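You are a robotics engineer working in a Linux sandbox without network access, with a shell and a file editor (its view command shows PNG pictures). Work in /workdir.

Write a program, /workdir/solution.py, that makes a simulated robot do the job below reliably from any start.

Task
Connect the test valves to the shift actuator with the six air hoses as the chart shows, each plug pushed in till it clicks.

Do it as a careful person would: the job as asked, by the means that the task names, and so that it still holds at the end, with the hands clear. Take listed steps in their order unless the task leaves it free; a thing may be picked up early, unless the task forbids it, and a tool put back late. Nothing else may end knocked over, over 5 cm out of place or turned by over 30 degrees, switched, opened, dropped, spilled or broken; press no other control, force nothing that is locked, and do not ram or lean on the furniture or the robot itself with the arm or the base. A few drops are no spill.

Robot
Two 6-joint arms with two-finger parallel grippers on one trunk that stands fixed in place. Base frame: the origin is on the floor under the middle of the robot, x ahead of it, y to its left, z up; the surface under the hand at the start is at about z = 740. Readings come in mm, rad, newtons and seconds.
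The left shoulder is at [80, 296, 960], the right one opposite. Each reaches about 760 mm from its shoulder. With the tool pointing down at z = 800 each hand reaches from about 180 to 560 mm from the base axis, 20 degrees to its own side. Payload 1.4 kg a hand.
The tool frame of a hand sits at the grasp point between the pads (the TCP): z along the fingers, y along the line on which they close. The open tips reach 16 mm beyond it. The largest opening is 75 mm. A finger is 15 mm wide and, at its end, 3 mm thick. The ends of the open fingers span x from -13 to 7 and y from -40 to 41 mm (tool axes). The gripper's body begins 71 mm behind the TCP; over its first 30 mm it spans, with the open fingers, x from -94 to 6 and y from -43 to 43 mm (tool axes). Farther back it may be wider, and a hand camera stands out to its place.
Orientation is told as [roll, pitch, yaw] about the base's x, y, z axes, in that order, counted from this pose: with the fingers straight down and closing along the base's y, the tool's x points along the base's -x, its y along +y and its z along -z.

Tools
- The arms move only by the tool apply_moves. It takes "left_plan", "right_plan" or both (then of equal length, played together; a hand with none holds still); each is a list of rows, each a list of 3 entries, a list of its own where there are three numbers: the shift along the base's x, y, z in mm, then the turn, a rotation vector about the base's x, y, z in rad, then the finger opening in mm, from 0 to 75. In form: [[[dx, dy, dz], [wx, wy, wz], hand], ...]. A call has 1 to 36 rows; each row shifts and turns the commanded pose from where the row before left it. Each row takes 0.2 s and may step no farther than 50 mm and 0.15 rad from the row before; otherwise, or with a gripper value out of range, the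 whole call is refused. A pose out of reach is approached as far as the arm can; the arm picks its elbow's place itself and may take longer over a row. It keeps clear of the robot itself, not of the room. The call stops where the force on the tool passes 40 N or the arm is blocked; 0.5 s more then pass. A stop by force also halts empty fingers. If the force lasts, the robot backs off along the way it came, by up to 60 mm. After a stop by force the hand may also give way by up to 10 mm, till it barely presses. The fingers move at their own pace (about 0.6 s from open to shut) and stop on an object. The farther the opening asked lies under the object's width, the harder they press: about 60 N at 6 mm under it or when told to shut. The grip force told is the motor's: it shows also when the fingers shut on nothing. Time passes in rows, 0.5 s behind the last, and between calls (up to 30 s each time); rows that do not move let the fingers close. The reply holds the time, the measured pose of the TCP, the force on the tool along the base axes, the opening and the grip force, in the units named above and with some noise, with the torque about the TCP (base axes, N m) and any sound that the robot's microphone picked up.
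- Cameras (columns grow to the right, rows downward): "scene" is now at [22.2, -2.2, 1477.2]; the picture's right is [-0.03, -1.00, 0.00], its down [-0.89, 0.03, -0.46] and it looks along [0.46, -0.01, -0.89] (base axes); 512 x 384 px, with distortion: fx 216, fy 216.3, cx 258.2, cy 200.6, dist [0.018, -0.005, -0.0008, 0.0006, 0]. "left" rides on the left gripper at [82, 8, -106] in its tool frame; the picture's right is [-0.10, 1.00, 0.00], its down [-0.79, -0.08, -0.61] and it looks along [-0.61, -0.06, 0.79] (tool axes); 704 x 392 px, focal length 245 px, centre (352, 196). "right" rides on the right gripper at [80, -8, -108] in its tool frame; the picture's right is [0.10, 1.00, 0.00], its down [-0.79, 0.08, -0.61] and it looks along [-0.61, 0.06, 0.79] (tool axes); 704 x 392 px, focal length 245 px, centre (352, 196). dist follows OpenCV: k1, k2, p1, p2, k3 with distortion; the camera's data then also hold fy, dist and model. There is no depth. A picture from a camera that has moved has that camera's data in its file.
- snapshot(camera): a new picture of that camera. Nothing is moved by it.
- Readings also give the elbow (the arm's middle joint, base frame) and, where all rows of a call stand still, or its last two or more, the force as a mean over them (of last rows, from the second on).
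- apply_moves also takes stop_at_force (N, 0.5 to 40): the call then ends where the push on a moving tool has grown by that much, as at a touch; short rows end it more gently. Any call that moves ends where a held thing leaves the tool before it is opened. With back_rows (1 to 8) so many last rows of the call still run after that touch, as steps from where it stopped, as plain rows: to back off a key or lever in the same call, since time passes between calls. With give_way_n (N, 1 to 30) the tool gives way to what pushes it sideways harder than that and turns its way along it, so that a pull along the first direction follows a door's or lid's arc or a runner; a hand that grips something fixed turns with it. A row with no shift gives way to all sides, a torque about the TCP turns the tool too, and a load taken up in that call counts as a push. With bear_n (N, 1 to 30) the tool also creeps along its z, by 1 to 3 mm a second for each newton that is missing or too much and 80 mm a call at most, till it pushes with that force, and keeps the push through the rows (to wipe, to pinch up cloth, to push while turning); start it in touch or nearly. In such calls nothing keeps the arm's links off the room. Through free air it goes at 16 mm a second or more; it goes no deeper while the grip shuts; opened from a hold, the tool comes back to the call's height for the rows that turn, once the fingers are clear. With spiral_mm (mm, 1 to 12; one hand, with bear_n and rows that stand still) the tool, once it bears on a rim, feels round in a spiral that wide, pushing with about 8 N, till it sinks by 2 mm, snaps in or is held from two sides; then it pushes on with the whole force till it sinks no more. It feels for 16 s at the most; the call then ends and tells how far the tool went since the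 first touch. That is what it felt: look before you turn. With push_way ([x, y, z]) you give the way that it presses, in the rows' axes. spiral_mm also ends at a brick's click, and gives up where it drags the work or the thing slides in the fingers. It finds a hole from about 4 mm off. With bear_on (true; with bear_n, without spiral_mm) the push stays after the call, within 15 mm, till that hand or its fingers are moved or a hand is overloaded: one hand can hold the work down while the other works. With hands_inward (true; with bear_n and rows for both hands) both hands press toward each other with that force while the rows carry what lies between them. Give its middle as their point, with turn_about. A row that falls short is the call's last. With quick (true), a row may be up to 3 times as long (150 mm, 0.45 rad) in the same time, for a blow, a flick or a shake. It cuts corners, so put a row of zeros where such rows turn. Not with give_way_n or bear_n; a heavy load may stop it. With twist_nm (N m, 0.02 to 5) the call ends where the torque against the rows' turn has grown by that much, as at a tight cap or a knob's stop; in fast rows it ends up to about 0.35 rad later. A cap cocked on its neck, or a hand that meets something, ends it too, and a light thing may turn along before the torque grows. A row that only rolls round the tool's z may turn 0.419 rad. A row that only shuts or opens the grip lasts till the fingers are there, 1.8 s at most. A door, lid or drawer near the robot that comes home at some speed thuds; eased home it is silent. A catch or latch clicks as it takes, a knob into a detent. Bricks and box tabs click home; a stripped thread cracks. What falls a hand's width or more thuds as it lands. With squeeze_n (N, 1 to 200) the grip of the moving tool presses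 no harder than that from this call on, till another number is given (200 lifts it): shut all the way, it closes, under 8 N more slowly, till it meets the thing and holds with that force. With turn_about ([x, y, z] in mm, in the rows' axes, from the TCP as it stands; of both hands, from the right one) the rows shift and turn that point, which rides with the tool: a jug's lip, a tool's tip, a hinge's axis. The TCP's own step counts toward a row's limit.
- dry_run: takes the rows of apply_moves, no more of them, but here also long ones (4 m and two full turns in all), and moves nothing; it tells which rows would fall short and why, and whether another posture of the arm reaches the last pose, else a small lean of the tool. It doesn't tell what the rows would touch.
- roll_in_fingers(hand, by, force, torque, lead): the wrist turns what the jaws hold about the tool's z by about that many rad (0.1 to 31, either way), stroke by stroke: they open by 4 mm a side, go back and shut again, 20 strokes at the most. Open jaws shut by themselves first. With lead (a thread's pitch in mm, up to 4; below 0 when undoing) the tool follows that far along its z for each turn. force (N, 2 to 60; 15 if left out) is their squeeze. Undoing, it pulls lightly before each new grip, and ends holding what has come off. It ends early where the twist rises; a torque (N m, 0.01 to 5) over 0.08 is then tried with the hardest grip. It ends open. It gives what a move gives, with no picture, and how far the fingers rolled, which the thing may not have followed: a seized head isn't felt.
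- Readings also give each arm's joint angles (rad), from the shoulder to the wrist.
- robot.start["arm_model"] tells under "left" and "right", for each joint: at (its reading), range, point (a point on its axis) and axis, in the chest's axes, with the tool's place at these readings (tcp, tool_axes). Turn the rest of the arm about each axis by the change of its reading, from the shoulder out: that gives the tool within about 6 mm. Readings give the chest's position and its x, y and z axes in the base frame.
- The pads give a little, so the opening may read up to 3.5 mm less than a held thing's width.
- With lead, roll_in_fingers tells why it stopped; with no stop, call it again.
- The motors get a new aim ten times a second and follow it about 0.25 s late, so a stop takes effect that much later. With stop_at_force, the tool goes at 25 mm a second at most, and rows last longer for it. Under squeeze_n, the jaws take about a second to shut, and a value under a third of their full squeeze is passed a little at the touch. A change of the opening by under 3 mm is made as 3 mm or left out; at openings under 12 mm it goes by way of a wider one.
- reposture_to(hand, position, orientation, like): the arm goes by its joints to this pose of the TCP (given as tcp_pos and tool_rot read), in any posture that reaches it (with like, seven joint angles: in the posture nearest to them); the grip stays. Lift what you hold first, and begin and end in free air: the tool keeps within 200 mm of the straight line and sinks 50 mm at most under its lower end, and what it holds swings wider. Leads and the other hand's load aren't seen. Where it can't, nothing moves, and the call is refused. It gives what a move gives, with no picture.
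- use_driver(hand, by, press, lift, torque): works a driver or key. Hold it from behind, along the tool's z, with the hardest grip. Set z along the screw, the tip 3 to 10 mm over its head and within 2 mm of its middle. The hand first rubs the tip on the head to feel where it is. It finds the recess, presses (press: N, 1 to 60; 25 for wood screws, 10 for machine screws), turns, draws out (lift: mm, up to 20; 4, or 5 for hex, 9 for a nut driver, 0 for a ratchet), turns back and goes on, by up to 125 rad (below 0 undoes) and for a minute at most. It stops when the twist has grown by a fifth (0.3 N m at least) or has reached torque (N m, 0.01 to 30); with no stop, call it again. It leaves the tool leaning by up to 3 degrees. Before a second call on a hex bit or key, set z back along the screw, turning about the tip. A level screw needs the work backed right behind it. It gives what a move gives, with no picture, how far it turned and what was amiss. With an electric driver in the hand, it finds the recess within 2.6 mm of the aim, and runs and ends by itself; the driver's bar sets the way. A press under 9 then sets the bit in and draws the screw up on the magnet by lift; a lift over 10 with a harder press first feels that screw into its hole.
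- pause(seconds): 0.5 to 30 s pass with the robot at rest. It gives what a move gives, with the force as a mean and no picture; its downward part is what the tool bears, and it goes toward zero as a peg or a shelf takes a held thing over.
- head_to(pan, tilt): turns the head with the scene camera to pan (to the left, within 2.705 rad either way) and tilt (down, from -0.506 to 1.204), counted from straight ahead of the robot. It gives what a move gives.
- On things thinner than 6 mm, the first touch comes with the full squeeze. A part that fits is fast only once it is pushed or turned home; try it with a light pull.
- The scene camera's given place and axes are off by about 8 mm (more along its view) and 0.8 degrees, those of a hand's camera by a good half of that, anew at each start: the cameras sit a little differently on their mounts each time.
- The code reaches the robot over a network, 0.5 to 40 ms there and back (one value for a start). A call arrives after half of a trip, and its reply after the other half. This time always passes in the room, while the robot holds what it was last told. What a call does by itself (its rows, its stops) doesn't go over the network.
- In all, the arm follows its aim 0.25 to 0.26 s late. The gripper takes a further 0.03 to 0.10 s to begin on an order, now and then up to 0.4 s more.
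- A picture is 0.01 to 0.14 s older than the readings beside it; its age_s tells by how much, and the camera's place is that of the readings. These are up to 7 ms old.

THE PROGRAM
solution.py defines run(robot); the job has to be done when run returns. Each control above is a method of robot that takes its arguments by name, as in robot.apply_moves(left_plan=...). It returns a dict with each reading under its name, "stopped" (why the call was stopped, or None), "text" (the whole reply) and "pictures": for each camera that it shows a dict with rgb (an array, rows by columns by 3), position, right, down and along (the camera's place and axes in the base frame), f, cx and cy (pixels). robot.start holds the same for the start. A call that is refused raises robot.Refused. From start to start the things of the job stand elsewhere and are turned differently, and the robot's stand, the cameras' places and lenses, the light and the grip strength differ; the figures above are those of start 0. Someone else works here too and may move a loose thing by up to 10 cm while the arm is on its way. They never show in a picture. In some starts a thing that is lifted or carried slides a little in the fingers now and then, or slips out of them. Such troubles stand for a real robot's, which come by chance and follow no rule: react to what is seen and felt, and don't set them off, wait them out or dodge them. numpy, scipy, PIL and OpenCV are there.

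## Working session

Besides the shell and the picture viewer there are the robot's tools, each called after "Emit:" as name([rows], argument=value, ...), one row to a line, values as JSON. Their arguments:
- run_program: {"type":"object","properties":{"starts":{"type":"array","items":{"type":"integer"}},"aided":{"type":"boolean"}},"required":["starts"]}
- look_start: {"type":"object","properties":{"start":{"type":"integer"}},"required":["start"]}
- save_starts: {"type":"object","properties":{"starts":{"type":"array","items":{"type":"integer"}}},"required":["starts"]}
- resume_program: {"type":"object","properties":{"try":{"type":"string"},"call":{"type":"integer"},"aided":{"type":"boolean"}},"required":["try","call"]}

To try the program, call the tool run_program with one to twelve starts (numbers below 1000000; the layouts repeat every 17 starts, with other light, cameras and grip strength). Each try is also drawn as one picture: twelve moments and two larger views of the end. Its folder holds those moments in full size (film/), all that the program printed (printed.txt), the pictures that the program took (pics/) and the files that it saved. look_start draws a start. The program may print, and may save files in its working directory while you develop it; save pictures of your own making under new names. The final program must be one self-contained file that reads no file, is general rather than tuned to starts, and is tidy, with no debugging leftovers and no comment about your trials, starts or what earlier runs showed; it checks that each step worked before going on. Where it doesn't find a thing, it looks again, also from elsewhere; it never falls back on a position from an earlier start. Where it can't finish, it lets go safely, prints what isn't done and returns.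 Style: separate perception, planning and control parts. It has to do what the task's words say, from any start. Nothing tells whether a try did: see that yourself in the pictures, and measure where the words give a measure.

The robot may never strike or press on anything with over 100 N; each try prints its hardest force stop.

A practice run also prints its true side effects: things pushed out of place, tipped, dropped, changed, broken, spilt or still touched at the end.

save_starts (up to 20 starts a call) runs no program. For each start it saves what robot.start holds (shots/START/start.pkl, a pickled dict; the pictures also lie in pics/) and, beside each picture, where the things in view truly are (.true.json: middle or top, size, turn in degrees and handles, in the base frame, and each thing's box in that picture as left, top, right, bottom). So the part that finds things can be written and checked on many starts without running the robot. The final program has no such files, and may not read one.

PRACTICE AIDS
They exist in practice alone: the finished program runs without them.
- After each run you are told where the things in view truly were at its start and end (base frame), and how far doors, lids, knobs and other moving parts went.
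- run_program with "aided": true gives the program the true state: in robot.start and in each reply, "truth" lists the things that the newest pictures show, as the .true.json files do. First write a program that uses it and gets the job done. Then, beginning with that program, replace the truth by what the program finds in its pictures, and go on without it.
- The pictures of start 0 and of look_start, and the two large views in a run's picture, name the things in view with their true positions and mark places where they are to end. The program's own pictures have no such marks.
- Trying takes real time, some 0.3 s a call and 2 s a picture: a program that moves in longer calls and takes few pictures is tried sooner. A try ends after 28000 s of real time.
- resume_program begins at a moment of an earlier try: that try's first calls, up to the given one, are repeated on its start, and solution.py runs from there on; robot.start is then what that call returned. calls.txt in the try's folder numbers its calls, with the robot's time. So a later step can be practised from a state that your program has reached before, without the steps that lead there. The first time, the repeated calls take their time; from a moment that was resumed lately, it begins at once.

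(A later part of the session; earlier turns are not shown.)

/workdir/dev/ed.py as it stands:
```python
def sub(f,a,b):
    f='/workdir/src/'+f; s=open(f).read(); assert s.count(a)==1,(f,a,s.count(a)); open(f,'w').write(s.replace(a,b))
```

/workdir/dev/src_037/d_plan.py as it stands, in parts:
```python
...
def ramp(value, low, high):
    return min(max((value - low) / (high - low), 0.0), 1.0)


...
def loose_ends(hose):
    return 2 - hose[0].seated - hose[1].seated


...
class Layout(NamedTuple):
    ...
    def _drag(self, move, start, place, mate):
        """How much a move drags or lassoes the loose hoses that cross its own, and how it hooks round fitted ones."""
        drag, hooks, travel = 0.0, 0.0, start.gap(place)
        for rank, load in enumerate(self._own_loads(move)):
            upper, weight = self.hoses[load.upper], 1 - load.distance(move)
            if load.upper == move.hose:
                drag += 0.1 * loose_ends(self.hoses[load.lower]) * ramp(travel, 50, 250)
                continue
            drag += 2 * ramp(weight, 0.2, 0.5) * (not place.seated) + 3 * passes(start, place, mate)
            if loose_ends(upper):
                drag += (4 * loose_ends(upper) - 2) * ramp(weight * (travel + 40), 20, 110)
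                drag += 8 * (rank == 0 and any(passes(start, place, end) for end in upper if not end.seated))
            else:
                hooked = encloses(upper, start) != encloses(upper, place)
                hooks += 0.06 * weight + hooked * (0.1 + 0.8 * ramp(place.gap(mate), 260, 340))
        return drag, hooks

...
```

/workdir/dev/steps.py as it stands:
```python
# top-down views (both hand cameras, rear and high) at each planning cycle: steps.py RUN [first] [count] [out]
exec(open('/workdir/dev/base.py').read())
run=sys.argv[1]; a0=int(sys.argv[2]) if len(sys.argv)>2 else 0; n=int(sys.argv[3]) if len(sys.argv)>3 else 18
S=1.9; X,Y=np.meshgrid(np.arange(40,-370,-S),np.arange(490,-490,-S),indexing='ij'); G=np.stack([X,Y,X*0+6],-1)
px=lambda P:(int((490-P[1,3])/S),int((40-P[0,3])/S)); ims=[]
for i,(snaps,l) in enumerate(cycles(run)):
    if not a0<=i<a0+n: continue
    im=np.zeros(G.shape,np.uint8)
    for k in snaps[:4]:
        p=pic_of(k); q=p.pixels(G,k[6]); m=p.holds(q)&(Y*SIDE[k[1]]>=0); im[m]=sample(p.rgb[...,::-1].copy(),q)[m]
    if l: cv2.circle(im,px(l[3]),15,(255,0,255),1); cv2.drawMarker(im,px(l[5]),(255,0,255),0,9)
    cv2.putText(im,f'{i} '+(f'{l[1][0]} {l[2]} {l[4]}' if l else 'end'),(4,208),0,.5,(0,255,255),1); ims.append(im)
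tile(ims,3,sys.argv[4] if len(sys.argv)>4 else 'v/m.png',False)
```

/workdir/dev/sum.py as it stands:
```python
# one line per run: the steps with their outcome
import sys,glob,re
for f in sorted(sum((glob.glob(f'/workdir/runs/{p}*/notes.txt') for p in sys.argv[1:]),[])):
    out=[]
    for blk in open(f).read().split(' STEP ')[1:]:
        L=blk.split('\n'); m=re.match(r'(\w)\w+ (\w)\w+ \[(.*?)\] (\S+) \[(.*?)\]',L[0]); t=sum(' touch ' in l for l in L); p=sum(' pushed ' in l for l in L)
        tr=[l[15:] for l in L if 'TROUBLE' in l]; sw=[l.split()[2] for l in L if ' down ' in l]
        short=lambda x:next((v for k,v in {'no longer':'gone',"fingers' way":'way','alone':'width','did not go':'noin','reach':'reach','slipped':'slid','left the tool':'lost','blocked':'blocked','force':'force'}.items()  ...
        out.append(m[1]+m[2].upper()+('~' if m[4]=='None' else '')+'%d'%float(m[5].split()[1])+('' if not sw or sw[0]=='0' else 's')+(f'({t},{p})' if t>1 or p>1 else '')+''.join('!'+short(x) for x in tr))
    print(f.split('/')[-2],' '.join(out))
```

Emit:
run_program(starts=[340,341,342,344,347,349,350,351,353,372,389,406], aided=true)

```text
start 340: the program ran to its end; ended at 751 s after 415 calls; force stops 0; side effects: none; picture: runs/037_start340/film.png
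truly, at the start (base frame, mm): blue air hose middle [344.0, 191.0, 743.0]; blue hose plug middle [475.0, 220.0, 748.0], turned -95.0 degrees; blue hose plug middle [468.0, 140.0, 748.0], turned -95.0 degrees; green air hose middle [303.0, -62.0, 744.0]; green hose plug middle [430.0, -28.0, 748.0], turned -95.0 degrees; green hose plug middle [429.0, -108.0, 748.0], turned -92.0 degrees; red air hose middle [388.0, 360.0, 743.0]; red hose plug middle [506.0, 423.0, 748.0], turned -79.0 degrees; yellow air hose middle [332.0, -168.0, 743.0]; yellow hose plug middle [464.0, -149.0, 748.0], turned -99.0 degrees; yellow hose plug middle [452.0, -228.0, 748.0], turned -99.0 degrees; white air hose middle [327.0, 12.0, 744.0]; white hose plug middle [435.0, 89.0, 748.0], turned -71.0 degrees; white hose plug middle [460.0, 13.0, 748.0], turned -77.0 degrees; orange air hose middle [251.0, -400.0, 743.0]; orange hose plug middle [332.0, -293.0, 748.0], turned -54.0 degrees
truly, at the end (base frame, mm): blue air hose middle [409.0, 100.0, 757.0]; blue hose plug middle [508.0, 250.0, 780.0], turned -90.0 degrees; blue hose plug middle [508.0, -51.0, 780.0], turned -90.0 degrees; green air hose middle [423.0, 41.0, 762.0]; green hose plug middle [508.0, 210.0, 780.0], turned -90.0 degrees; green hose plug middle [508.0, -131.0, 780.0], turned -90.0 degrees; red air hose middle [407.0, 44.0, 772.0]; red hose plug middle [508.0, -89.0, 780.0], turned -90.0 degrees; red hose plug middle [508.0, 170.0, 780.0], turned -90.0 degrees; yellow air hose middle [422.0, -42.0, 761.0]; yellow hose plug middle [508.0, 130.0, 780.0], turned -90.0 degrees; yellow hose plug middle [508.0, -211.0, 780.0], turned -90.0 degrees; white air hose middle [424.0, -79.0, 758.0]; white hose plug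 middle [508.0, 90.0, 780.0], turned -90.0 degrees; white hose plug middle [508.0, -249.0, 780.0], turned -90.0 degrees; orange air hose middle [411.0, -65.0, 767.0]
All six hoses are connected.

start 341: the program ran to its end; ended at 833 s after 457 calls; force stops 0; side effects: none; picture: runs/037_start341/film.png
truly, at the start (base frame, mm): blue air hose middle [319.0, 184.0, 743.0]; blue hose plug middle [449.0, 216.0, 748.0], turned -94.0 degrees; blue hose plug middle [444.0, 136.0, 748.0], turned -94.0 degrees; green air hose middle [347.0, 23.0, 743.0]; green hose plug middle [477.0, 54.0, 748.0], turned -94.0 degrees; green hose plug middle [471.0, -26.0, 748.0], turned -94.0 degrees; red air hose middle [434.0, 317.0, 743.0]; red hose plug middle [517.0, 421.0, 748.0], turned -56.0 degrees; yellow air hose middle [268.0, -106.0, 743.0]; yellow hose plug middle [400.0, -82.0, 748.0], turned -97.0 degrees; yellow hose plug middle [390.0, -162.0, 748.0], turned -97.0 degrees; white air hose middle [251.0, 148.0, 744.0]; white hose plug middle [381.0, 177.0, 748.0], turned -95.0 degrees; white hose plug middle [374.0, 98.0, 748.0], turned -95.0 degrees; orange air hose middle [256.0, -369.0, 743.0]; orange hose plug middle [342.0, -267.0, 748.0], turned -57.0 degrees
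truly, at the end (base frame, mm): blue air hose middle [409.0, 101.0, 759.0]; blue hose plug middle [508.0, 250.0, 780.0], turned -90.0 degrees; blue hose plug middle [508.0, -51.0, 780.0], turned -90.0 degrees; green air hose middle [432.0, 30.0, 763.0]; green hose plug middle [508.0, 210.0, 780.0], turned -90.0 degrees; green hose plug middle [508.0, -131.0, 780.0], turned -90.0 degrees; red air hose middle [409.0, 42.0, 771.0]; red hose plug middle [508.0, -89.0, 780.0], turned -90.0 degrees; red hose plug middle [508.0, 170.0, 780.0], turned -90.0 degrees; yellow air hose middle [423.0, -39.0, 758.0]; yellow hose plug middle [508.0, 130.0, 780.0], turned -89.0 degrees; yellow hose plug middle [508.0, -211.0, 780.0], turned -91.0 degrees; white air hose middle [432.0, -66.0, 766.0]; white hose plug middle [507.0, -249.0, 780.0], turned -92.0 degrees; white hose plug middle [508.0, 90.0, 780.0], turned -91.0 degrees; orange air hose middle [405.0, -63.0, 773.0]
All six hoses are connected.

start 342: the simulator could not run this start; take another

start 344: the program ran to its end; ended at 855 s after 445 calls; force stops 0; side effects: none; picture: runs/037_start344/film.png
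truly, at the start (base frame, mm): blue air hose middle [331.0, 97.0, 743.0]; blue hose plug middle [459.0, 135.0, 748.0], turned -91.0 degrees; blue hose plug middle [457.0, 55.0, 748.0], turned -91.0 degrees; green air hose middle [343.0, -78.0, 743.0]; green hose plug middle [464.0, -22.0, 748.0], turned -82.0 degrees; green hose plug middle [474.0, -101.0, 748.0], turned -82.0 degrees; red air hose middle [263.0, 339.0, 743.0]; red hose plug middle [396.0, 346.0, 748.0], turned -105.0 degrees; red hose plug middle [376.0, 268.0, 748.0], turned -104.0 degrees; yellow air hose middle [314.0, -198.0, 743.0]; yellow hose plug middle [436.0, -145.0, 748.0], turned -84.0 degrees; yellow hose plug middle [444.0, -225.0, 748.0], turned -84.0 degrees; white air hose middle [333.0, 153.0, 744.0]; white hose plug middle [466.0, 171.0, 748.0], turned -101.0 degrees; white hose plug middle [451.0, 92.0, 748.0], turned -100.0 degrees; orange air hose middle [329.0, -353.0, 743.0]
truly, at the end (base frame, mm): blue air hose middle [409.0, 98.0, 756.0]; blue hose plug middle [508.0, 250.0, 780.0], turned -90.0 degrees; blue hose plug middle [508.0, -51.0, 780.0], turned -90.0 degrees; green air hose middle [424.0, 38.0, 761.0]; green hose plug middle [508.0, 210.0, 780.0], turned -90.0 degrees; green hose plug middle [508.0, -131.0, 780.0], turned -90.0 degrees; red air hose middle [417.0, 48.0, 764.0]; red hose plug middle [508.0, -89.0, 780.0], turned -90.0 degrees; red hose plug middle [508.0, 170.0, 780.0], turned -90.0 degrees; yellow air hose middle [422.0, -41.0, 764.0]; yellow hose plug middle [508.0, 130.0, 780.0], turned -90.0 degrees; yellow hose plug middle [508.0, -211.0, 780.0], turned -90.0 degrees; white air hose middle [421.0, -75.0, 764.0]; white hose plug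 middle [508.0, 90.0, 780.0], turned -90.0 degrees; white hose plug middle [507.0, -249.0, 780.0], turned -90.0 degrees; orange air hose middle [405.0, -64.0, 772.0]
All six hoses are connected.

start 347: the simulator could not run this start; take another

start 349: the program ran to its end; ended at 830 s after 459 calls; force stops 0; side effects: none; picture: runs/037_start349/film.png
truly, at the start (base frame, mm): blue air hose middle [343.0, 183.0, 743.0]; blue hose plug middle [469.0, 228.0, 748.0], turned -88.0 degrees; blue hose plug middle [472.0, 148.0, 748.0], turned -88.0 degrees; green air hose middle [341.0, -52.0, 743.0]; green hose plug middle [473.0, -30.0, 748.0], turned -98.0 degrees; green hose plug middle [462.0, -109.0, 748.0], turned -98.0 degrees; red air hose middle [266.0, 193.0, 744.0]; red hose plug middle [377.0, 267.0, 748.0], turned -73.0 degrees; red hose plug middle [399.0, 191.0, 748.0], turned -73.0 degrees; yellow air hose middle [256.0, -230.0, 743.0]; yellow hose plug middle [354.0, -140.0, 748.0], turned -65.0 degrees; yellow hose plug middle [389.0, -212.0, 748.0], turned -65.0 degrees; white air hose middle [277.0, 69.0, 743.0]; white hose plug middle [410.0, 82.0, 748.0], turned -102.0 degrees; white hose plug middle [393.0, 3.0, 748.0], turned -102.0 degrees; orange air hose middle [332.0, -340.0, 743.0]
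truly, at the end (base frame, mm): blue air hose middle [409.0, 100.0, 758.0]; blue hose plug middle [508.0, 250.0, 780.0], turned -90.0 degrees; blue hose plug middle [508.0, -51.0, 780.0], turned -91.0 degrees; green air hose middle [424.0, 36.0, 761.0]; green hose plug middle [508.0, 210.0, 780.0], turned -90.0 degrees; green hose plug middle [508.0, -131.0, 780.0], turned -90.0 degrees; red air hose middle [399.0, 41.0, 758.0]; red hose plug middle [508.0, 170.0, 780.0], turned -90.0 degrees; red hose plug middle [508.0, -89.0, 780.0], turned -90.0 degrees; yellow air hose middle [421.0, -40.0, 764.0]; yellow hose plug middle [508.0, 130.0, 780.0], turned -90.0 degrees; yellow hose plug middle [508.0, -211.0, 780.0], turned -90.0 degrees; white air hose middle [423.0, -76.0, 758.0]; white hose plug middle [508.0, 90.0, 780.0], turned -90.0 degrees; white hose plug middle [508.0, -249.0, 780.0], turned -91.0 degrees; orange air hose middle [405.0, -64.0, 772.0]
All six hoses are connected.

start 350: the program ran to its end; ended at 801 s after 433 calls; force stops 0; side effects: none; picture: runs/037_start350/film.png
truly, at the start (base frame, mm): blue air hose middle [320.0, 221.0, 743.0]; blue hose plug middle [453.0, 228.0, 748.0], turned -105.0 degrees; blue hose plug middle [433.0, 150.0, 748.0], turned -105.0 degrees; green air hose middle [257.0, -55.0, 745.0]; green hose plug middle [381.0, -2.0, 748.0], turned -83.0 degrees; green hose plug middle [385.0, -81.0, 748.0], turned -85.0 degrees; red air hose middle [326.0, 330.0, 743.0]; red hose plug middle [458.0, 354.0, 748.0], turned -97.0 degrees; red hose plug middle [448.0, 275.0, 748.0], turned -97.0 degrees; yellow air hose middle [347.0, -116.0, 747.0]; yellow hose plug middle [465.0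, -82.0, 748.0], turned -83.0 degrees; yellow hose plug middle [474.0, -162.0, 748.0], turned -83.0 degrees; white air hose middle [332.0, 12.0, 743.0]; white hose plug middle [453.0, 68.0, 748.0], turned -81.0 degrees; white hose plug middle [463.0, -11.0, 748.0], turned -82.0 degrees; orange air hose middle [251.0, -160.0, 743.0]
truly, at the end (base frame, mm): blue air hose middle [412.0, 91.0, 758.0]; blue hose plug middle [508.0, 249.0, 780.0], turned -89.0 degrees; blue hose plug middle [508.0, -51.0, 780.0], turned -90.0 degrees; green air hose middle [424.0, 39.0, 758.0]; green hose plug middle [508.0, 210.0, 780.0], turned -90.0 degrees; green hose plug middle [508.0, -131.0, 780.0], turned -90.0 degrees; red air hose middle [408.0, 43.0, 771.0]; red hose plug middle [508.0, -89.0, 780.0], turned -91.0 degrees; red hose plug middle [508.0, 170.0, 780.0], turned -90.0 degrees; yellow air hose middle [422.0, -39.0, 763.0]; yellow hose plug middle [508.0, 130.0, 780.0], turned -89.0 degrees; yellow hose plug middle [508.0, -211.0, 780.0], turned -91.0 degrees; white air hose middle [423.0, -73.0, 763.0]; white hose plug middle [508.0, 90.0, 780.0], turned -91.0 degrees; white hose plug middle [508.0, -249.0, 780.0], turned -90.0 degrees; orange air hose middle [392.0, -61.0, 758.0]
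All six hoses are connected.

start 351: the program ran to its end; ended at 741 s after 411 calls; force stops 0; side effects: none; picture: runs/037_start351/film.png
truly, at the start (base frame, mm): blue air hose middle [315.0, 189.0, 744.0]; blue hose plug middle [437.0, 233.0, 748.0], turned -85.0 degrees; blue hose plug middle [448.0, 156.0, 748.0], turned -88.0 degrees; green air hose middle [254.0, 58.0, 743.0]; green hose plug middle [387.0, 43.0, 748.0], turned -114.0 degrees; green hose plug middle [355.0, -30.0, 748.0], turned -114.0 degrees; red air hose middle [294.0, 276.0, 744.0]; red hose plug middle [401.0, 361.0, 748.0], turned -67.0 degrees; red hose plug middle [424.0, 287.0, 748.0], turned -74.0 degrees; yellow air hose middle [317.0, -117.0, 743.0]; yellow hose plug middle [447.0, -84.0, 748.0], turned -93.0 degrees; yellow hose plug middle [442.0, -164.0, 748.0], turned -93.0 degrees; white air hose middle [331.0, 85.0, 744.0]; white hose plug middle [461.0, 112.0, 748.0], turned -100.0 degrees; white hose plug middle [447.0, 33.0, 748.0], turned -100.0 degrees; orange air hose middle [342.0, -258.0, 743.0]
truly, at the end (base frame, mm): blue air hose middle [441.0, 78.0, 767.0]; blue hose plug middle [508.0, 250.0, 780.0], turned -89.0 degrees; blue hose plug middle [508.0, -51.0, 780.0], turned -90.0 degrees; green air hose middle [425.0, 40.0, 758.0]; green hose plug middle [508.0, 210.0, 780.0], turned -90.0 degrees; green hose plug middle [508.0, -131.0, 780.0], turned -90.0 degrees; red air hose middle [427.0, 58.0, 773.0]; red hose plug middle [508.0, 170.0, 780.0], turned -90.0 degrees; red hose plug middle [508.0, -89.0, 780.0], turned -91.0 degrees; yellow air hose middle [425.0, -46.0, 757.0]; yellow hose plug middle [508.0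, 130.0, 780.0], turned -89.0 degrees; yellow hose plug middle [508.0, -211.0, 780.0], turned -90.0 degrees; white air hose middle [424.0, -80.0, 756.0]; white hose plug middle [508.0, 90.0, 780.0], turned -90.0 degrees; white hose plug middle [508.0, -249.0, 780.0], turned -90.0 degrees; orange air hose middle [405.0, -61.0, 774.0]
All six hoses are connected.

start 353: the program ran to its end; ended at 1005 s after 523 calls; force stops 0; side effects: none; picture: runs/037_start353/film.png
truly, at the start (base frame, mm): blue air hose middle [289.0, 133.0, 744.0]; blue hose plug middle [396.0, 214.0, 748.0], turned -68.0 degrees; blue hose plug middle [422.0, 137.0, 748.0], turned -71.0 degrees; green air hose middle [287.0, 49.0, 744.0]; green hose plug middle [420.0, 56.0, 748.0], turned -101.0 degrees; green hose plug middle [403.0, -15.0, 748.0], turned -103.0 degrees; red air hose middle [337.0, 283.0, 743.0]; red hose plug middle [423.0, 385.0, 748.0], turned -58.0 degrees; red hose plug middle [466.0, 317.0, 748.0], turned -58.0 degrees; yellow air hose middle [314.0, -144.0, 743.0]; yellow hose plug middle [421.0, -65.0, 748.0], turned -71.0 degrees; yellow hose plug middle [447.0, -140.0, 748.0], turned -71.0 degrees; white air hose middle [319.0, 63.0, 743.0]; white hose plug middle [446.0, 102.0, 748.0], turned -87.0 degrees; white hose plug middle [446.0, 22.0, 748.0], turned -90.0 degrees; orange air hose middle [280.0, -273.0, 743.0]
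truly, at the end (base frame, mm): blue air hose middle [409.0, 98.0, 758.0]; blue hose plug middle [508.0, 250.0, 780.0], turned -90.0 degrees; blue hose plug middle [508.0, -51.0, 780.0], turned -90.0 degrees; green air hose middle [426.0, 34.0, 762.0]; green hose plug middle [508.0, 210.0, 780.0], turned -90.0 degrees; green hose plug middle [508.0, -131.0, 780.0], turned -91.0 degrees; red air hose middle [409.0, 43.0, 771.0]; red hose plug middle [508.0, -89.0, 780.0], turned -90.0 degrees; red hose plug middle [508.0, 170.0, 780.0], turned -90.0 degrees; yellow air hose middle [423.0, -41.0, 757.0]; yellow hose plug middle [508.0, 130.0, 780.0], turned -90.0 degrees; yellow hose plug middle [508.0, -211.0, 780.0], turned -90.0 degrees; white air hose middle [422.0, -79.0, 762.0]; white hose plug middle [508.0, 90.0, 780.0], turned -90.0 degrees; white hose plug middle [508.0, -249.0, 780.0], turned -90.0 degrees; orange air hose middle [406.0, -63.0, 772.0]
All six hoses are connected.

start 372: the simulator could not run this start; take another

start 389: the program ran to its end; ended at 1939 s after 1020 calls; force stops 1, the hardest at 40 N; side effects: none; picture: runs/037_start389/film.png
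truly, at the start (base frame, mm): blue air hose middle [306.0, 64.0, 745.0]; blue hose plug middle [416.0, 146.0, 748.0], turned -70.0 degrees; blue hose plug middle [436.0, 62.0, 748.0], turned -71.0 degrees; green air hose middle [280.0, -21.0, 745.0]; green hose plug middle [413.0, -24.0, 748.0], turned -105.0 degrees; green hose plug middle [388.0, -100.0, 748.0], turned -112.0 degrees; red air hose middle [462.0, 453.0, 743.0]; red hose plug middle [589.0, 409.0, 748.0], turned -127.0 degrees; red hose plug middle [541.0, 345.0, 748.0], turned -127.0 degrees; yellow air hose middle [335.0, -89.0, 743.0]; yellow hose plug middle [469.0, -81.0, 748.0], turned -104.0 degrees; yellow hose plug middle [449.0, -158.0, 748.0], turned -104.0 degrees; white air hose middle [320.0, 65.0, 745.0]; white hose plug middle [453.0, 103.0, 748.0], turned -90.0 degrees; white hose plug middle [441.0, 19.0, 748.0], turned -94.0 degrees; orange air hose middle [343.0, -298.0, 743.0]
truly, at the end (base frame, mm): blue air hose middle [441.0, 88.0, 767.0]; blue hose plug middle [508.0, 250.0, 780.0], turned -90.0 degrees; blue hose plug middle [508.0, -51.0, 780.0], turned -91.0 degrees; green air hose middle [455.0, 102.0, 777.0]; green hose plug middle [396.0, 189.0, 748.0], turned -4.0 degrees; green hose plug middle [406.0, 109.0, 754.0], turned 127.0 degrees; red air hose middle [445.0, 43.0, 769.0]; red hose plug middle [508.0, -89.0, 780.0], turned -91.0 degrees; red hose plug middle [507.0, 169.0, 780.0], turned -89.0 degrees; yellow air hose middle [458.0, -27.0, 777.0]; yellow hose plug middle [505.0, -211.0, 780.0], turned -91.0 degrees; yellow hose plug middle [508.0, 130.0, 780.0], turned -89.0 degrees; white air hose middle [460.0, -66.0, 781.0]; white hose plug middle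 [508.0, 90.0, 780.0], turned -90.0 degrees; white hose plug middle [508.0, -249.0, 780.0], turned -92.0 degrees; orange air hose middle [457.0, -19.0, 778.0]
Not seen to be connected: valve 2, GEAR A

start 406: the program ran to its end; ended at 1945 s after 954 calls; force stops 1, the hardest at 40 N; side effects: none; picture: runs/037_start406/film.png
truly, at the start (base frame, mm): blue air hose middle [306.0, 64.0, 745.0]; blue hose plug middle [416.0, 146.0, 748.0], turned -70.0 degrees; blue hose plug middle [436.0, 63.0, 748.0], turned -71.0 degrees; green air hose middle [280.0, -21.0, 745.0]; green hose plug middle [413.0, -24.0, 748.0], turned -105.0 degrees; green hose plug middle [388.0, -100.0, 748.0], turned -112.0 degrees; red air hose middle [462.0, 454.0, 743.0]; red hose plug middle [588.0, 410.0, 748.0], turned -127.0 degrees; red hose plug middle [541.0, 345.0, 748.0], turned -127.0 degrees; yellow air hose middle [335.0, -89.0, 743.0]; yellow hose plug middle [469.0, -81.0, 748.0], turned -104.0 degrees; yellow hose plug middle [449.0, -158.0, 748.0], turned -104.0 degrees; white air hose middle [320.0, 65.0, 745.0]; white hose plug middle [453.0, 103.0, 748.0], turned -90.0 degrees; white hose plug middle [441.0, 19.0, 748.0], turned -94.0 degrees; orange air hose middle [343.0, -298.0, 743.0]
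truly, at the end (base frame, mm): blue air hose middle [448.0, 100.0, 759.0]; blue hose plug middle [508.0, 250.0, 780.0], turned -90.0 degrees; blue hose plug middle [507.0, -51.0, 780.0], turned -90.0 degrees; green air hose middle [473.0, 43.0, 770.0]; green hose plug middle [508.0, 210.0, 780.0], turned 90.0 degrees; green hose plug middle [501.0, -126.0, 751.0], turned -132.0 degrees; red air hose middle [411.0, 43.0, 770.0]; red hose plug middle [508.0, -89.0, 780.0], turned -91.0 degrees; red hose plug middle [508.0, 170.0, 780.0], turned -90.0 degrees; yellow air hose middle [426.0, -41.0, 776.0]; yellow hose plug middle [508.0, -211.0, 780.0], turned 89.0 degrees; yellow hose plug middle [508.0, 130.0, 780.0], turned -90.0 degrees; white air hose middle [468.0, -64.0, 764.0]; white hose plug middle [508.0, 90.0, 780.0], turned -89.0 degrees; white hose plug middle [505.0, -249.0, 780.0], turned -91.0 degrees; orange air hose middle [407.0, -64.0, 772.0]
Not seen to be connected: GEAR A
```

```bash
cd /workdir; python dev/sum.py 037; for s in 389 406; do grep -E " plan " runs/037_start$s/notes.txt | cut -c1-200 | head -8; echo; done; python dev/steps.py 037_start389 0 12
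```

```text
037_start340 lB250 lW~210 lW90 rY-211 rG-131 lG210 rW-249 lB-51 lR170 lY130 rO-169(2,1) rO50 lR-89
037_start341 rY-211(2,1) lY130(2,1) rG-131 rW90 rW-249(6,3) lB250(2,1) lB-51 lG210 lR170 lR-89 rO-169 rO50
037_start344 rG-131 rY-211 rW-249(2,1) lB250 rW~-330 lG210 rW~-120 lB-51 lR170 lR-89 rY130 rW90 rO-169 rO50
037_start349 lB250 rG-131 lW90 rW-249(2,1) lG210(2,1) rR-89 lB-51 lR170(2,1) rY-211(4,2) rY~10 lY130(2,1) rO-169 rO50(2,1)
037_start350 lB250 rY-211(2,1) lG~110 rY~-410 rG-131 lB-51 lG210 lR170 lW90 rY130 rO50 rO-169(2,1) rW-249(2,1) lR-89
037_start351 lB250 lW90 rY-211 lY130 rW-249(2,1) lG~10 rG-131 lB-51 lG210(2,3) lR-89 lR170 rO-169(2,1) rO50
037_start353 lB250(2,1) rY-211 rY~-50 rG-131 lG210!way rW-249 rW~-390 rB~0 rG~10 lG210 lY130(2,1) lB-51 lR170 rW90 rO-169 lR-89 rO50
037_start389 lW90 lB250 rG-131 rW-249 rG~52 rB~10 rB-51 rY-211(2,1) lG210!way lG210!way rG~88!blocked rO-169(2,1) rG~-247 rO50 rG~130!width lR170(2,1) lR-89 rY~-410!gone rY~-290!gone lG210!gone rY~35 lY130!gone lY130!gone lG210s(6,3) lY130s(6,11)!noin lY130!gone rY~16!gone lY130s!way lY130s!way lY130s(1,3) rG-131!reach lG-131s!way
037_start406 lW90 lB250(2,1) rG-131(2,1) rW-249(2,1) rG~91 rB~10 rB-51(2,1) rY-211!width rY-211!width lG210!way lG210!way lG210s!way lG210s!lost lG210!width lG210!the hose is caught and wo lG210!the hose is caught and wo lG210!the hose is caught and wo lG~190 lG210!the hose is caught and wo lG210!the hose is caught and wo lG210!the hose is caught and wo lG210!the hose is caught and wo lG210!the hose is caught and wo lG210(6,3) lR170 lR-89 lY130 rO-169 rY~-119 rO50 rY-211(2,1) lB250
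  82.0 plan 30.42 Wl90 Bl250 Gr-131 Wr-249 Br-51 Gl210 Rr170 Yl130 Yr-211 Rl-89 Ol-169 Or50 | b<w0.2/0.3 b<w0.8/0.8 g<b0.2/0.7 g<w0.4/0.6 y<g0.5/0.7 w<b0.5/0.4 w<g0.6/0.3
 143.4 plan 29.11 Bl250 Gr-131 Wr-249 Br-51 Gl210 Rr170 Yl130 Yr-211 Rl-89 Ol-169 Or50 | b<w0.2/0.4 b<w0.5/0.5 b<w0.8/0.8 g<b0.2/0.7 g<w0.4/0.6 y<g0.5/0.7 w<b0.4/0.3 w<g0.7/0.3
 190.3 plan 21.51 Gr-131 Wr-249 Br-51 Gl210 Rr170 Yr-211 Yl130 Rl-89 Ol-169 Or50 | b<w0.2/0.4 b<w0.8/0.8 g<b0.2/0.7 g<w0.3/0.6 y<g0.2/1.0 w<g0.7/0.3
 240.5 plan 21.55 Wr-249 Br-51 Gl210 Rr170 Yl130 Yr-211 Rl-89 Ol-169 Or50 | b<w0.4/0.4 b<w0.8/0.8 g<b0.2/0.8 g<w0.3/0.6 y<g0.0/0.8 w<b0.5/0.5 w<g0.7/0.2
 294.7 plan 42.49 Gl_120 Gl210 Br-51 Rr170 Rl-89 Yr-211 Yl130 Ol-169 Or50 | b<g1.0/0.1 b<w0.6/0.5 b<w0.8/0.5 g<b0.8/1.0 g<w0.0/0.5 g<w0.6/0.5 g<w0.6/0.5 g<w0.8/0.5 y<w0.9/0.5
 337.7 plan 22.95 Br~10 Yr-211 Gl_120 Gl210 Br-51 Yl130 Rr170 Rl-89 Ol-169 Or50 | b<g0.9/0.2 b<w0.6/0.5 g<b0.1/1.0 y<w0.9/0.5
 382.8 plan 13.25 Br-51 Gl210 Rr170 Rl-89 Yr-211 Yl130 Ol-169 Or50 | b<w0.6/0.5 b<w0.9/0.5 g<b0.6/0.9 g<w0.1/0.5 g<w0.8/0.5 y<w0.9/0.5
 435.3 plan 19.98 Yr-211 Gl_120 Gl210 Rr170 Rl-89 Yl130 Ol-169 Or50 | g<w0.1/0.5 y<w0.9/0.5

  99.0 plan 30.49 Wl90 Bl250 Gr-131 Wr-249 Br-51 Gl210 Rr170 Yl130 Yr-211 Rl-89 Ol-169 Or50 | b<w0.2/0.3 b<w0.8/0.8 g<b0.2/0.7 g<w0.4/0.6 y<g0.5/0.7 w<b0.5/0.4 w<g0.7/0.3
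 160.0 plan 27.36 Bl250 Gr-131 Wr-249 Br-51 Gl210 Rr170 Yr-211 Yl130 Rl-89 Ol-169 Or50 | b<w0.2/0.4 b<w0.8/0.8 g<b0.2/0.7 g<w0.4/0.6 y<g0.5/0.7 w<b0.4/0.3 w<g0.7/0.3
 217.5 plan 21.40 Gr-131 Wr-249 Br-51 Gl210 Rr170 Yr-211 Yl130 Rl-89 Ol-169 Or50 | b<w0.2/0.4 b<w0.8/0.8 g<b0.2/0.7 g<w0.3/0.6 y<g0.2/1.0 w<g0.7/0.3
 279.4 plan 21.39 Wr-249 Br-51 Gl210 Rr170 Yr-211 Yl130 Rl-89 Ol-169 Or50 | b<w0.4/0.4 b<w0.8/0.8 g<b0.2/0.8 g<w0.3/0.6 y<g0.0/0.8 w<b0.5/0.5 w<g0.7/0.2
 369.2 plan 38.33 Gl_60 Gl~150 Gl210 Br-51 Rr170 Yr-211 Yl130 Rl-89 Ol-169 Or50 | b<g1.0/0.1 b<w0.6/0.5 g<w0.0/0.5 g<w0.6/0.5 g<w0.8/0.5 y<g0.6/0.5 y<g0.8/0.1 y<w0.9/0.5
 408.9 plan 28.06 Br~10 Yr-211 Gl_60 Gl~190 Gl210 Br-51 Rr170 Yl130 Rl-89 Ol-169 Or50 | b<w0.6/0.5 b<w0.7/0.5 g<b0.1/1.0 g<w0.9/0.5 y<w1.0/0.5
 459.3 plan 21.00 Br-51 Gl_120 Gl210 Rr170 Rl-89 Yr-211 Yl130 Ol-169 Or50 | b<w0.7/0.5 b<w0.9/0.5 g<w0.1/0.5 g<w0.6/0.5 y<g0.5/0.3 y<g0.6/0.3 y<w0.9/0.5
 524.0 plan 28.39 Yr-211 Gl_120 Gl210 Rr170 Rl-89 Yl130 Ol-169 Or50 | g<w0.1/0.5 g<w0.6/0.5 y<w0.9/0.5
```

View /workdir/v/m.png

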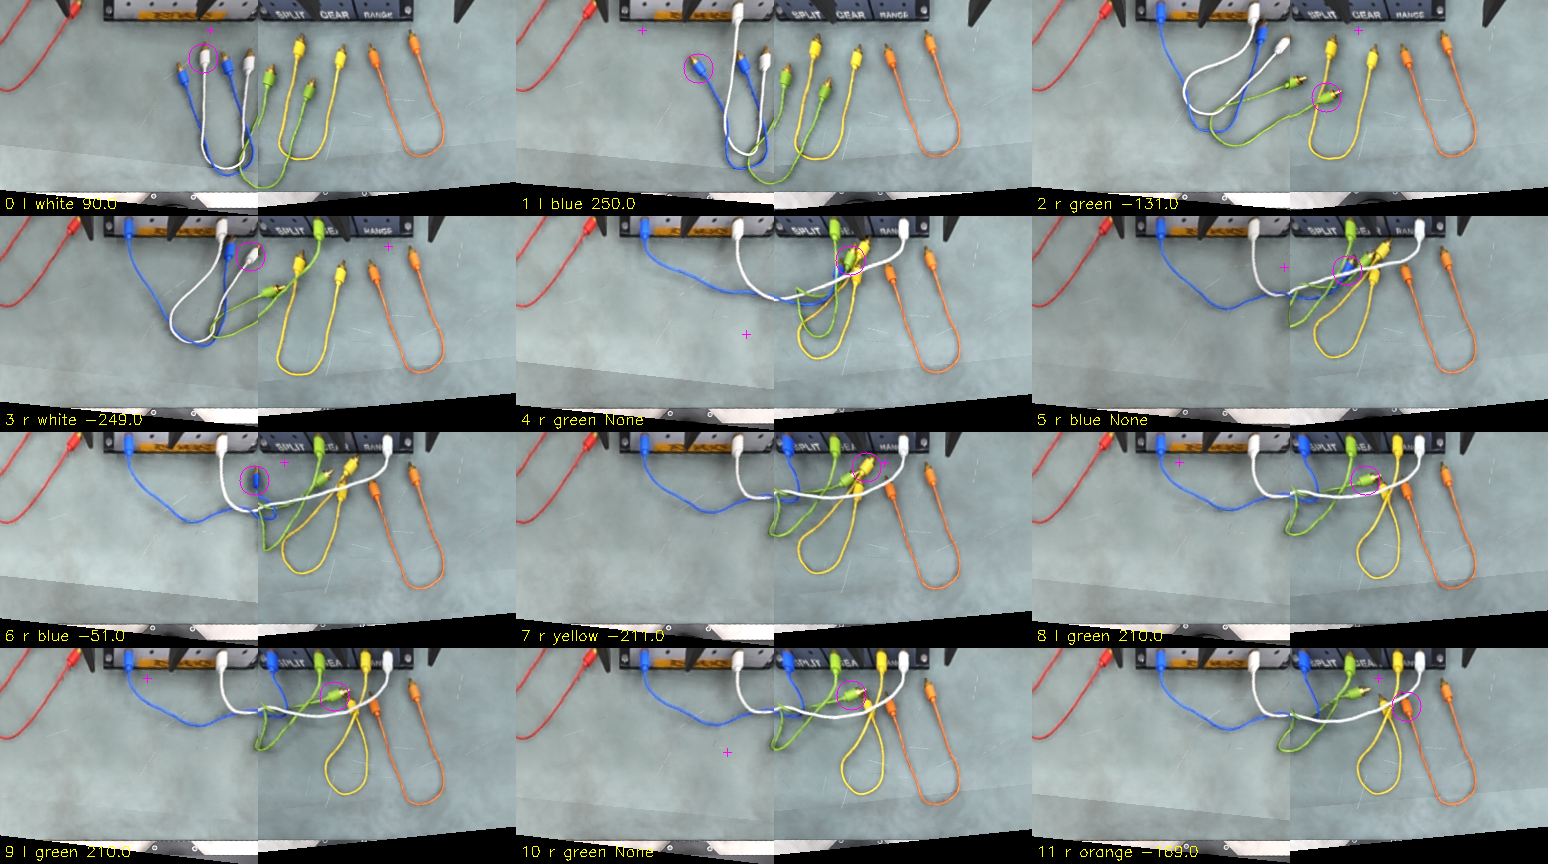

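```bash
cd /workdir; python dev/sum.py 034 035 | cut -c1-220; cat dev/x9.py
```

```text
034_start100 lW90(2,1) lB250 rY-211(2,1) rG-131(3,4) rW-249 rB-51!lost rB-51s(1,3) lR170(2,1) rY~50!width lG210!way lG210!lost lG210s(2,1) rY~42!blocked rY~59 lY130 lR-89 rO-169 rO50
034_start49 lW90 lB250 rY-211 rW-249 rB-51 rG-131 lG210 lR170(2,1) rY~33!blocked rY~5 lY130 lR-89 rO-169(6,3) rO50
034_start66 rG-131 lW90 lB250 rY-211 lG210 lW~290!way lY130 rO-169 rO50 lW~-120!way lW~-120s!way lW~-30s!way lW~-120s!way lR170(2,1) lR-89 lW~-120s!way
034_start83 rY-211(2,1) rG-131 rW-249(2,1) rB-51 lW90 lB~250 lB250 rY~-410 rY~0 lY130(2,3) rG~170 lG~190!width rO-169 lG~190s lG210s!way lG~190s!width rG~-150 lG210!way lG~170!way rG~-88
035_start117 lW~190 lB250(2,1) lW90 lW~150 rB-51 lG210(2,1) rG-131 rY-211 lY130s lW~-27 rW-249!gone rW-249!gone lR170(2,1) rO-169 rW~-77 rW-249!gone rW-249!gone lW~-51!gone rO50 rW-249s!width lW~-68 lW~-94
035_start134 lW90 lB250(2,1) lW~150 lB-51 lG210 rG-131 rY-211 lW~183!the fingers did not close lY130s(2,5) rO-169 rO50 lW~257!blocked lW~251 lR170 lW~356!the fingers did not close lW~186!the fingers did not close lW~228 
035_start151 lW~190 lB250 lW~110 rB-51 lG210(2,2) rG-131 rY-211 lY130(2,4) lW~50s rW-249(1,3) lW90!lost rW90!way rW90 lR170(2,1) lR-89 rO-169(2,1) rO50
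035_start168 lW90(2,1) lB250 rO-169 rW-249 rB-51(2,1) rG-131(2,1) lG210(4,7) lR170 rO50 lR-89 rY~-290 rY-211(6,3)!noin rY-211(6,4)!noin rY-211s(4,5) rY130

SCRIPTS = {(290.4, 161.8): "Wl~190 Bl250 Wl90 Wr~150 Br-51 Gl210 Wr-249 Gr-131 Yr-211",
           (321.8, 231.1): "Wl90 Bl250 Wr~150 Br-51 Gl210 Wr-249 Gr-131 Yr-211",
           (287.3, 171.3): "Wl~190 Bl250 Wr~110 Br-51 Gl210 Wl90 Wr-249 Gr-131 Yr-211",
           (330.5, 218.7): ""}
SCRIPT = []
_Planner, _run = Planner, run
class Planner(_Planner):
    def next_step(self, loose, seated):
        for sighting in loose:
            if sighting.socket is not None:
                return self._finishing(sighting)
        layout, sightings, direct = self._survey(loose, seated)
        self._find_stuck(layout, sightings)
        for word in SCRIPT:
            n = [c[0].upper() for c in self.chart].index(word[0]); end = "lr".index(word[1])
            if (n, end) not in sightings: end = 1 - end
            if (n, end) not in sightings or self.misses[n, end] >= 2: continue
            place = Place(-58, float(word[3:])) if word[2] == "~" else Place(-175, float(word[3:])) if word[2] == "_" else Place(SEATED_X, float(word[2:]), 0, True)
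            if place.seated and place.y in seated: continue
            self.move, self.word = Move(n, end, place), word
            if step := self._step(layout, self.move, sightings[n, end]):
                note("script", word)
                return step
            note("script skips", word)
        self.word = None
        return super().next_step(loose, seated)
    def record(self, step, taken, done):
        if done and self.word in SCRIPT: SCRIPT.remove(self.word)
        super().record(step, taken, done)
def run(robot):
    key = min(SCRIPTS, key=lambda k: math.dist(k, robot.start["left_tcp_pos"][:2]))
    SCRIPT[:] = SCRIPTS[key].split(); Job.STEPS = 22
    _run(robot)
```

```bash
cd /workdir; python dev/steps.py 034_start49 2 6 v/a.png; python dev/steps.py 035_start168 2 6 v/b.png; python dev/steps.py 034_start100 3 6 v/c.png; python -c "
import cv2,numpy as np
cv2.imwrite('v/m.png',np.vstack([cv2.imread(f'v/{k}.png') for k in 'abc']))"
```

```text
(no output)
```

View /workdir/v/m.png

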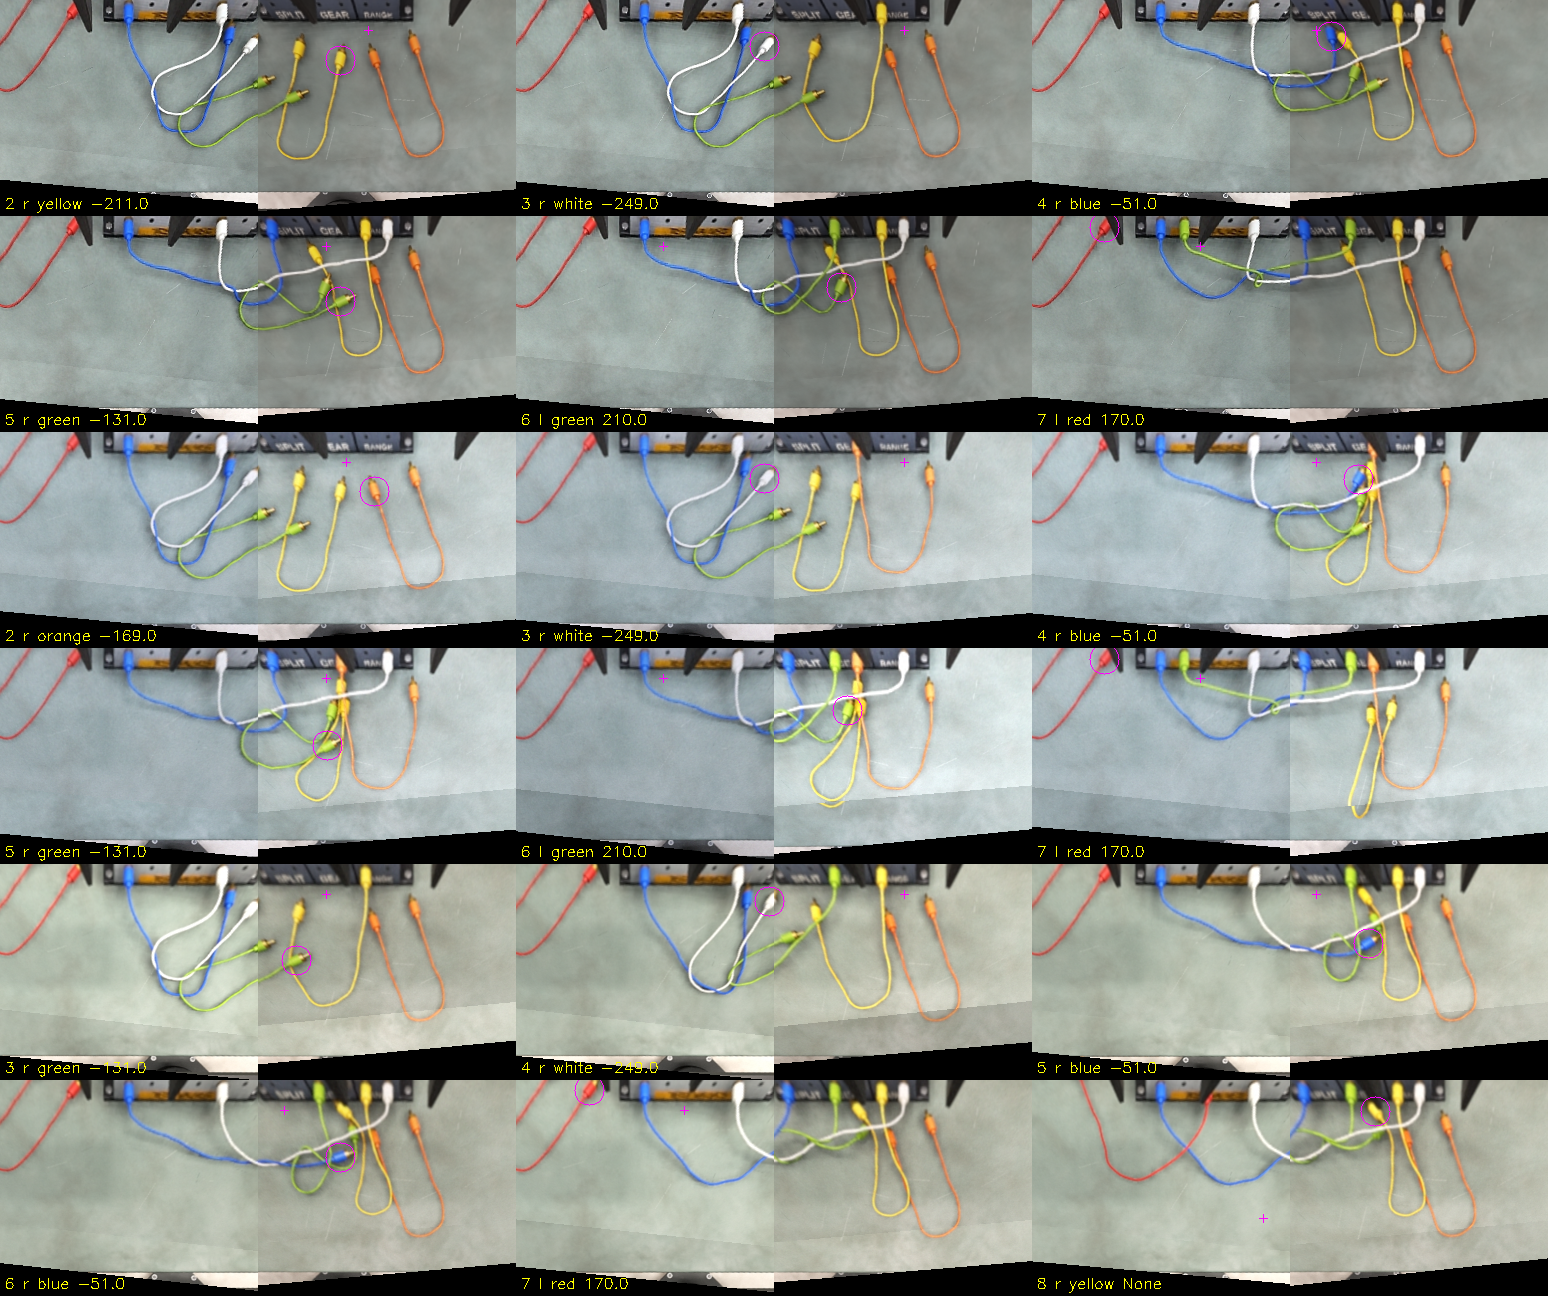

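```bash
cd /workdir; python - <<'E'
exec(open('dev/ed.py').read())
sub('d_plan.py',"""                drag += (4 * loose_ends(upper) - 2) * ramp(weight * (travel + 40), 20, 110)
""","""                tethered = any(end.seated and (end.y - start.y) * (place.y - start.y) < 0 for end in upper)
                drag += (2 if tethered else 6) * ramp(weight * (travel + 40), 20, 110)
""")
E
cat dev/t64.py; python dev/build.py dev; time python dev/t64.py 037_start389:0,1,2 037_start406:0,1,2 034_start49:3,4,5,6 035_start168:3,4,5,6 2>&1 | cut -c1-220
```

```text
# t64.py RUN:n,n ... : offline planning on logged pictures
exec(open('/workdir/dev/base.py').read())
CH={'blue':(250.,-51.),'green':(210.,-131.),'red':(170.,-89.),'yellow':(130.,-211.),'white':(90.,-249.),'orange':(50.,-169.)}
class R: pass
def job_at(run,n):
    st,log=read_log(run); r=R(); r.start=st; j=Job(r); j.chart=CH
    for h in j.hands.values(): h.refer_to(RIG0)
    blocks=open(f'runs/{run}/notes.txt').read().split(' STEP ')[1:]; C=cycles(run)
    for (snaps,l),b in list(zip(C,blocks))[:n]:
        if l[4] is not None and 'TROUBLE' not in b: j.seated.add(l[4])
    snaps=C[n][0]; pairs=iter([[PlugSight(pic_of(l),l[6]) for l in snaps[i:i+2]] for i in range(0,len(snaps),2)]+[[]]*5)
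    j._sights=lambda lookout: next(pairs)
    return j
if __name__=='__main__':
  for a in sys.argv[1:]:
    run,ns=a.split(':')
    for n in map(int,ns.split(',')):
        j=job_at(run,n); NOTES.clear(); t=time.time(); L=j._loose_plugs(); t1=time.time()
        P=Planner(CH,j.hands); s=P.next_step(L,j.seated)
        print(run,n,'%.1f %.1fs'%(t1-t,time.time()-t1),len(j.seated),s and (s.hand,s.sighting.colour,s.socket,s.target[:2,3],s.refuge is not None and s.refuge[:2,3],s.hold is not None and s.hold[:2,3]))
        for x in NOTES:
            if 'loose' not in x: print('   ',x[7:])
2003 lines
037_start389 0 4.2 8.0s 0 ('left', 'white', 90.0, array([-17.,  90.]), array([-58., 110.]), False)
    plan 34.42 Wl90 Bl250 Gr-131 Wr-249 Br-51 Gl210 Rr170 Yl130 Yr-211 Rl-89 Ol-169 Or50 | b<w0.2/0.3 b<w0.8/0.8 g<b0.2/0.7 g<w0.4/0.6 y<g0.5/0.7 w<b0.5/0.4 w<g0.6/0.3
037_start389 1 3.7 5.7s 1 ('left', 'blue', 250.0, array([-17., 250.]), array([-58., 270.]), False)
    plan 33.11 Bl250 Gr-131 Wr-249 Br-51 Gl210 Yl130 Rr170 Yr-211 Rl-89 Ol-169 Or50 | b<w0.2/0.4 b<w0.5/0.5 b<w0.8/0.8 g<b0.2/0.7 g<w0.4/0.6 y<g0.5/0.7 w<b0.4/0.3 w<g0.7/0.3
037_start389 2 3.7 5.9s 2 ('right', 'green', -131.0, array([ -17., -131.]), array([ -58., -110.]), False)
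    plan 25.51 Gr-131 Wr-249 Br-51 Gl210 Rr170 Yr-211 Yl130 Rl-89 Ol-169 Or50 | b<w0.2/0.4 b<w0.8/0.8 g<b0.2/0.7 g<w0.3/0.6 y<g0.2/1.0 w<g0.7/0.3
037_start406 0 8.9 6.3s 0 ('left', 'white', 90.0, array([-17.,  90.]), array([-58., 110.]), False)
    plan 34.49 Wl90 Bl250 Gr-131 Wr-249 Br-51 Gl210 Rr170 Yl130 Yr-211 Rl-89 Ol-169 Or50 | b<w0.2/0.3 b<w0.8/0.8 g<b0.2/0.7 g<w0.4/0.6 y<g0.5/0.7 w<b0.5/0.4 w<g0.7/0.3
037_start406 1 3.6 5.5s 1 ('left', 'blue', 250.0, array([-17., 250.]), array([-58., 270.]), False)
    plan 31.36 Bl250 Gr-131 Wr-249 Br-51 Gl210 Rr170 Yr-211 Yl130 Rl-89 Ol-169 Or50 | b<w0.2/0.4 b<w0.8/0.8 g<b0.2/0.7 g<w0.4/0.6 y<g0.5/0.7 w<b0.4/0.3 w<g0.7/0.3
037_start406 2 3.5 5.2s 2 ('right', 'green', -131.0, array([ -17., -131.]), array([ -58., -110.]), False)
    plan 25.40 Gr-131 Wr-249 Br-51 Gl210 Rr170 Yr-211 Yl130 Rl-89 Ol-169 Or50 | b<w0.2/0.4 b<w0.8/0.8 g<b0.2/0.7 g<w0.3/0.6 y<g0.2/1.0 w<g0.7/0.3
034_start49 3 4.1 4.8s 3 ('right', 'green', -131.0, array([ -17., -131.]), array([ -58., -150.]), False)
    plan 27.11 Gr-131 Wr-249 Br-51 Gl210 Rr170 Yl130 Rl-89 Ol-169 Or50 | b<g0.5/0.4 b<w0.2/0.4 b<w0.8/0.8 g<b0.2/0.7 g<w0.3/0.6 y<g0.2/1.0 w<b0.5/0.3 w<g0.7/0.3
034_start49 4 3.4 5.8s 4 ('left', 'green', 210.0, array([-17., 210.]), array([-58., 170.]), False)
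    plan 12.00 Gl210 Gr_-60 Yl130 Br-51 Gr-131 Rr170 Rl-89 Ol-169 Or50 | b<w0.5/0.5 b<w0.9/0.5 y<g0.2/1.0 y<w0.1/0.5
034_start49 5 2.9 5.2s 5 ('left', 'green', 210.0, array([-17., 210.]), array([-58., 170.]), False)
    plan 11.37 Gl210 Gr~10 Yl130 Gr-131 Rr170 Rl-89 Ol-169 Or50 | y<g0.2/1.0 y<w0.0/0.5
034_start49 6 3.0 4.0s 6 ('left', 'green', 210.0, array([-17., 210.]), array([-58., 190.]), False)
    stuck yellow Place(x=-35.0, y=-111.0, heading=np.float64(0.54), seated=False) boxed 9
    plan 16.57 Gl210 Rr170 Yl_0 Yl130 Rl-89 Ol-169 Or50 | g<b0.6/0.5 g<y0.9/0.5 g<w0.5/0.5 y<w0.0/0.5
035_start168 3 2.9 5.4s 3 ('right', 'green', -131.0, array([ -17., -131.]), array([ -58., -110.]), False)
    plan 22.71 Gr-131 Wr-249 Br-51 Gl210 Rr170 Yl130 Ol50 Yr-211 Rl-89 | b<w0.2/0.4 b<w0.8/0.8 g<b0.2/0.7 g<w0.3/0.6 y<g0.2/1.0
035_start168 4 4.1 8.3s 4 ('right', 'blue', -51.0, array([-17., -51.]), array([-58., -70.]), False)
    stuck yellow Place(x=-34.0, y=-156.0, heading=np.float64(-0.1), seated=False) boxed 8
    plan 28.33 Br-51 Gr-131 Gl210 Rr170 Yr-211 Yl_0 Yl130 Ol50 Rl-89 | b<w0.5/0.5 b<w0.9/0.5 y<w0.0/0.5 o<w1.0/0.5
035_start168 5 8.2 6.7s 5 ('right', 'green', -131.0, array([ -17., -131.]), array([-58., -90.]), False)
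    stuck yellow Place(x=-38.0, y=-158.0, heading=np.float64(-0.1), seated=False) boxed 8
    plan 21.33 Gl-131 Gr210 Rr170 Yl_60 Yl130 Ol50 Yr-211 Rl-89 | y<g0.2/0.9 y<g0.3/0.0 y<o1.0/0.9 o<w1.0/0.5
035_start168 6 2.2 5.8s 6 ('left', 'green', 210.0, array([-17., 210.]), array([-58., 190.]), False)
    stuck yellow Place(x=-39.0, y=-159.0, heading=np.float64(-0.01), seated=False) boxed 8
    plan 19.01 Gl210 Rr170 Yl_60 Yl130 Ol50 Yr-211 Rl-89 | o<w1.0/0.5
real	2m26.943s
user	2m26.295s
sys	0m1.105s
```

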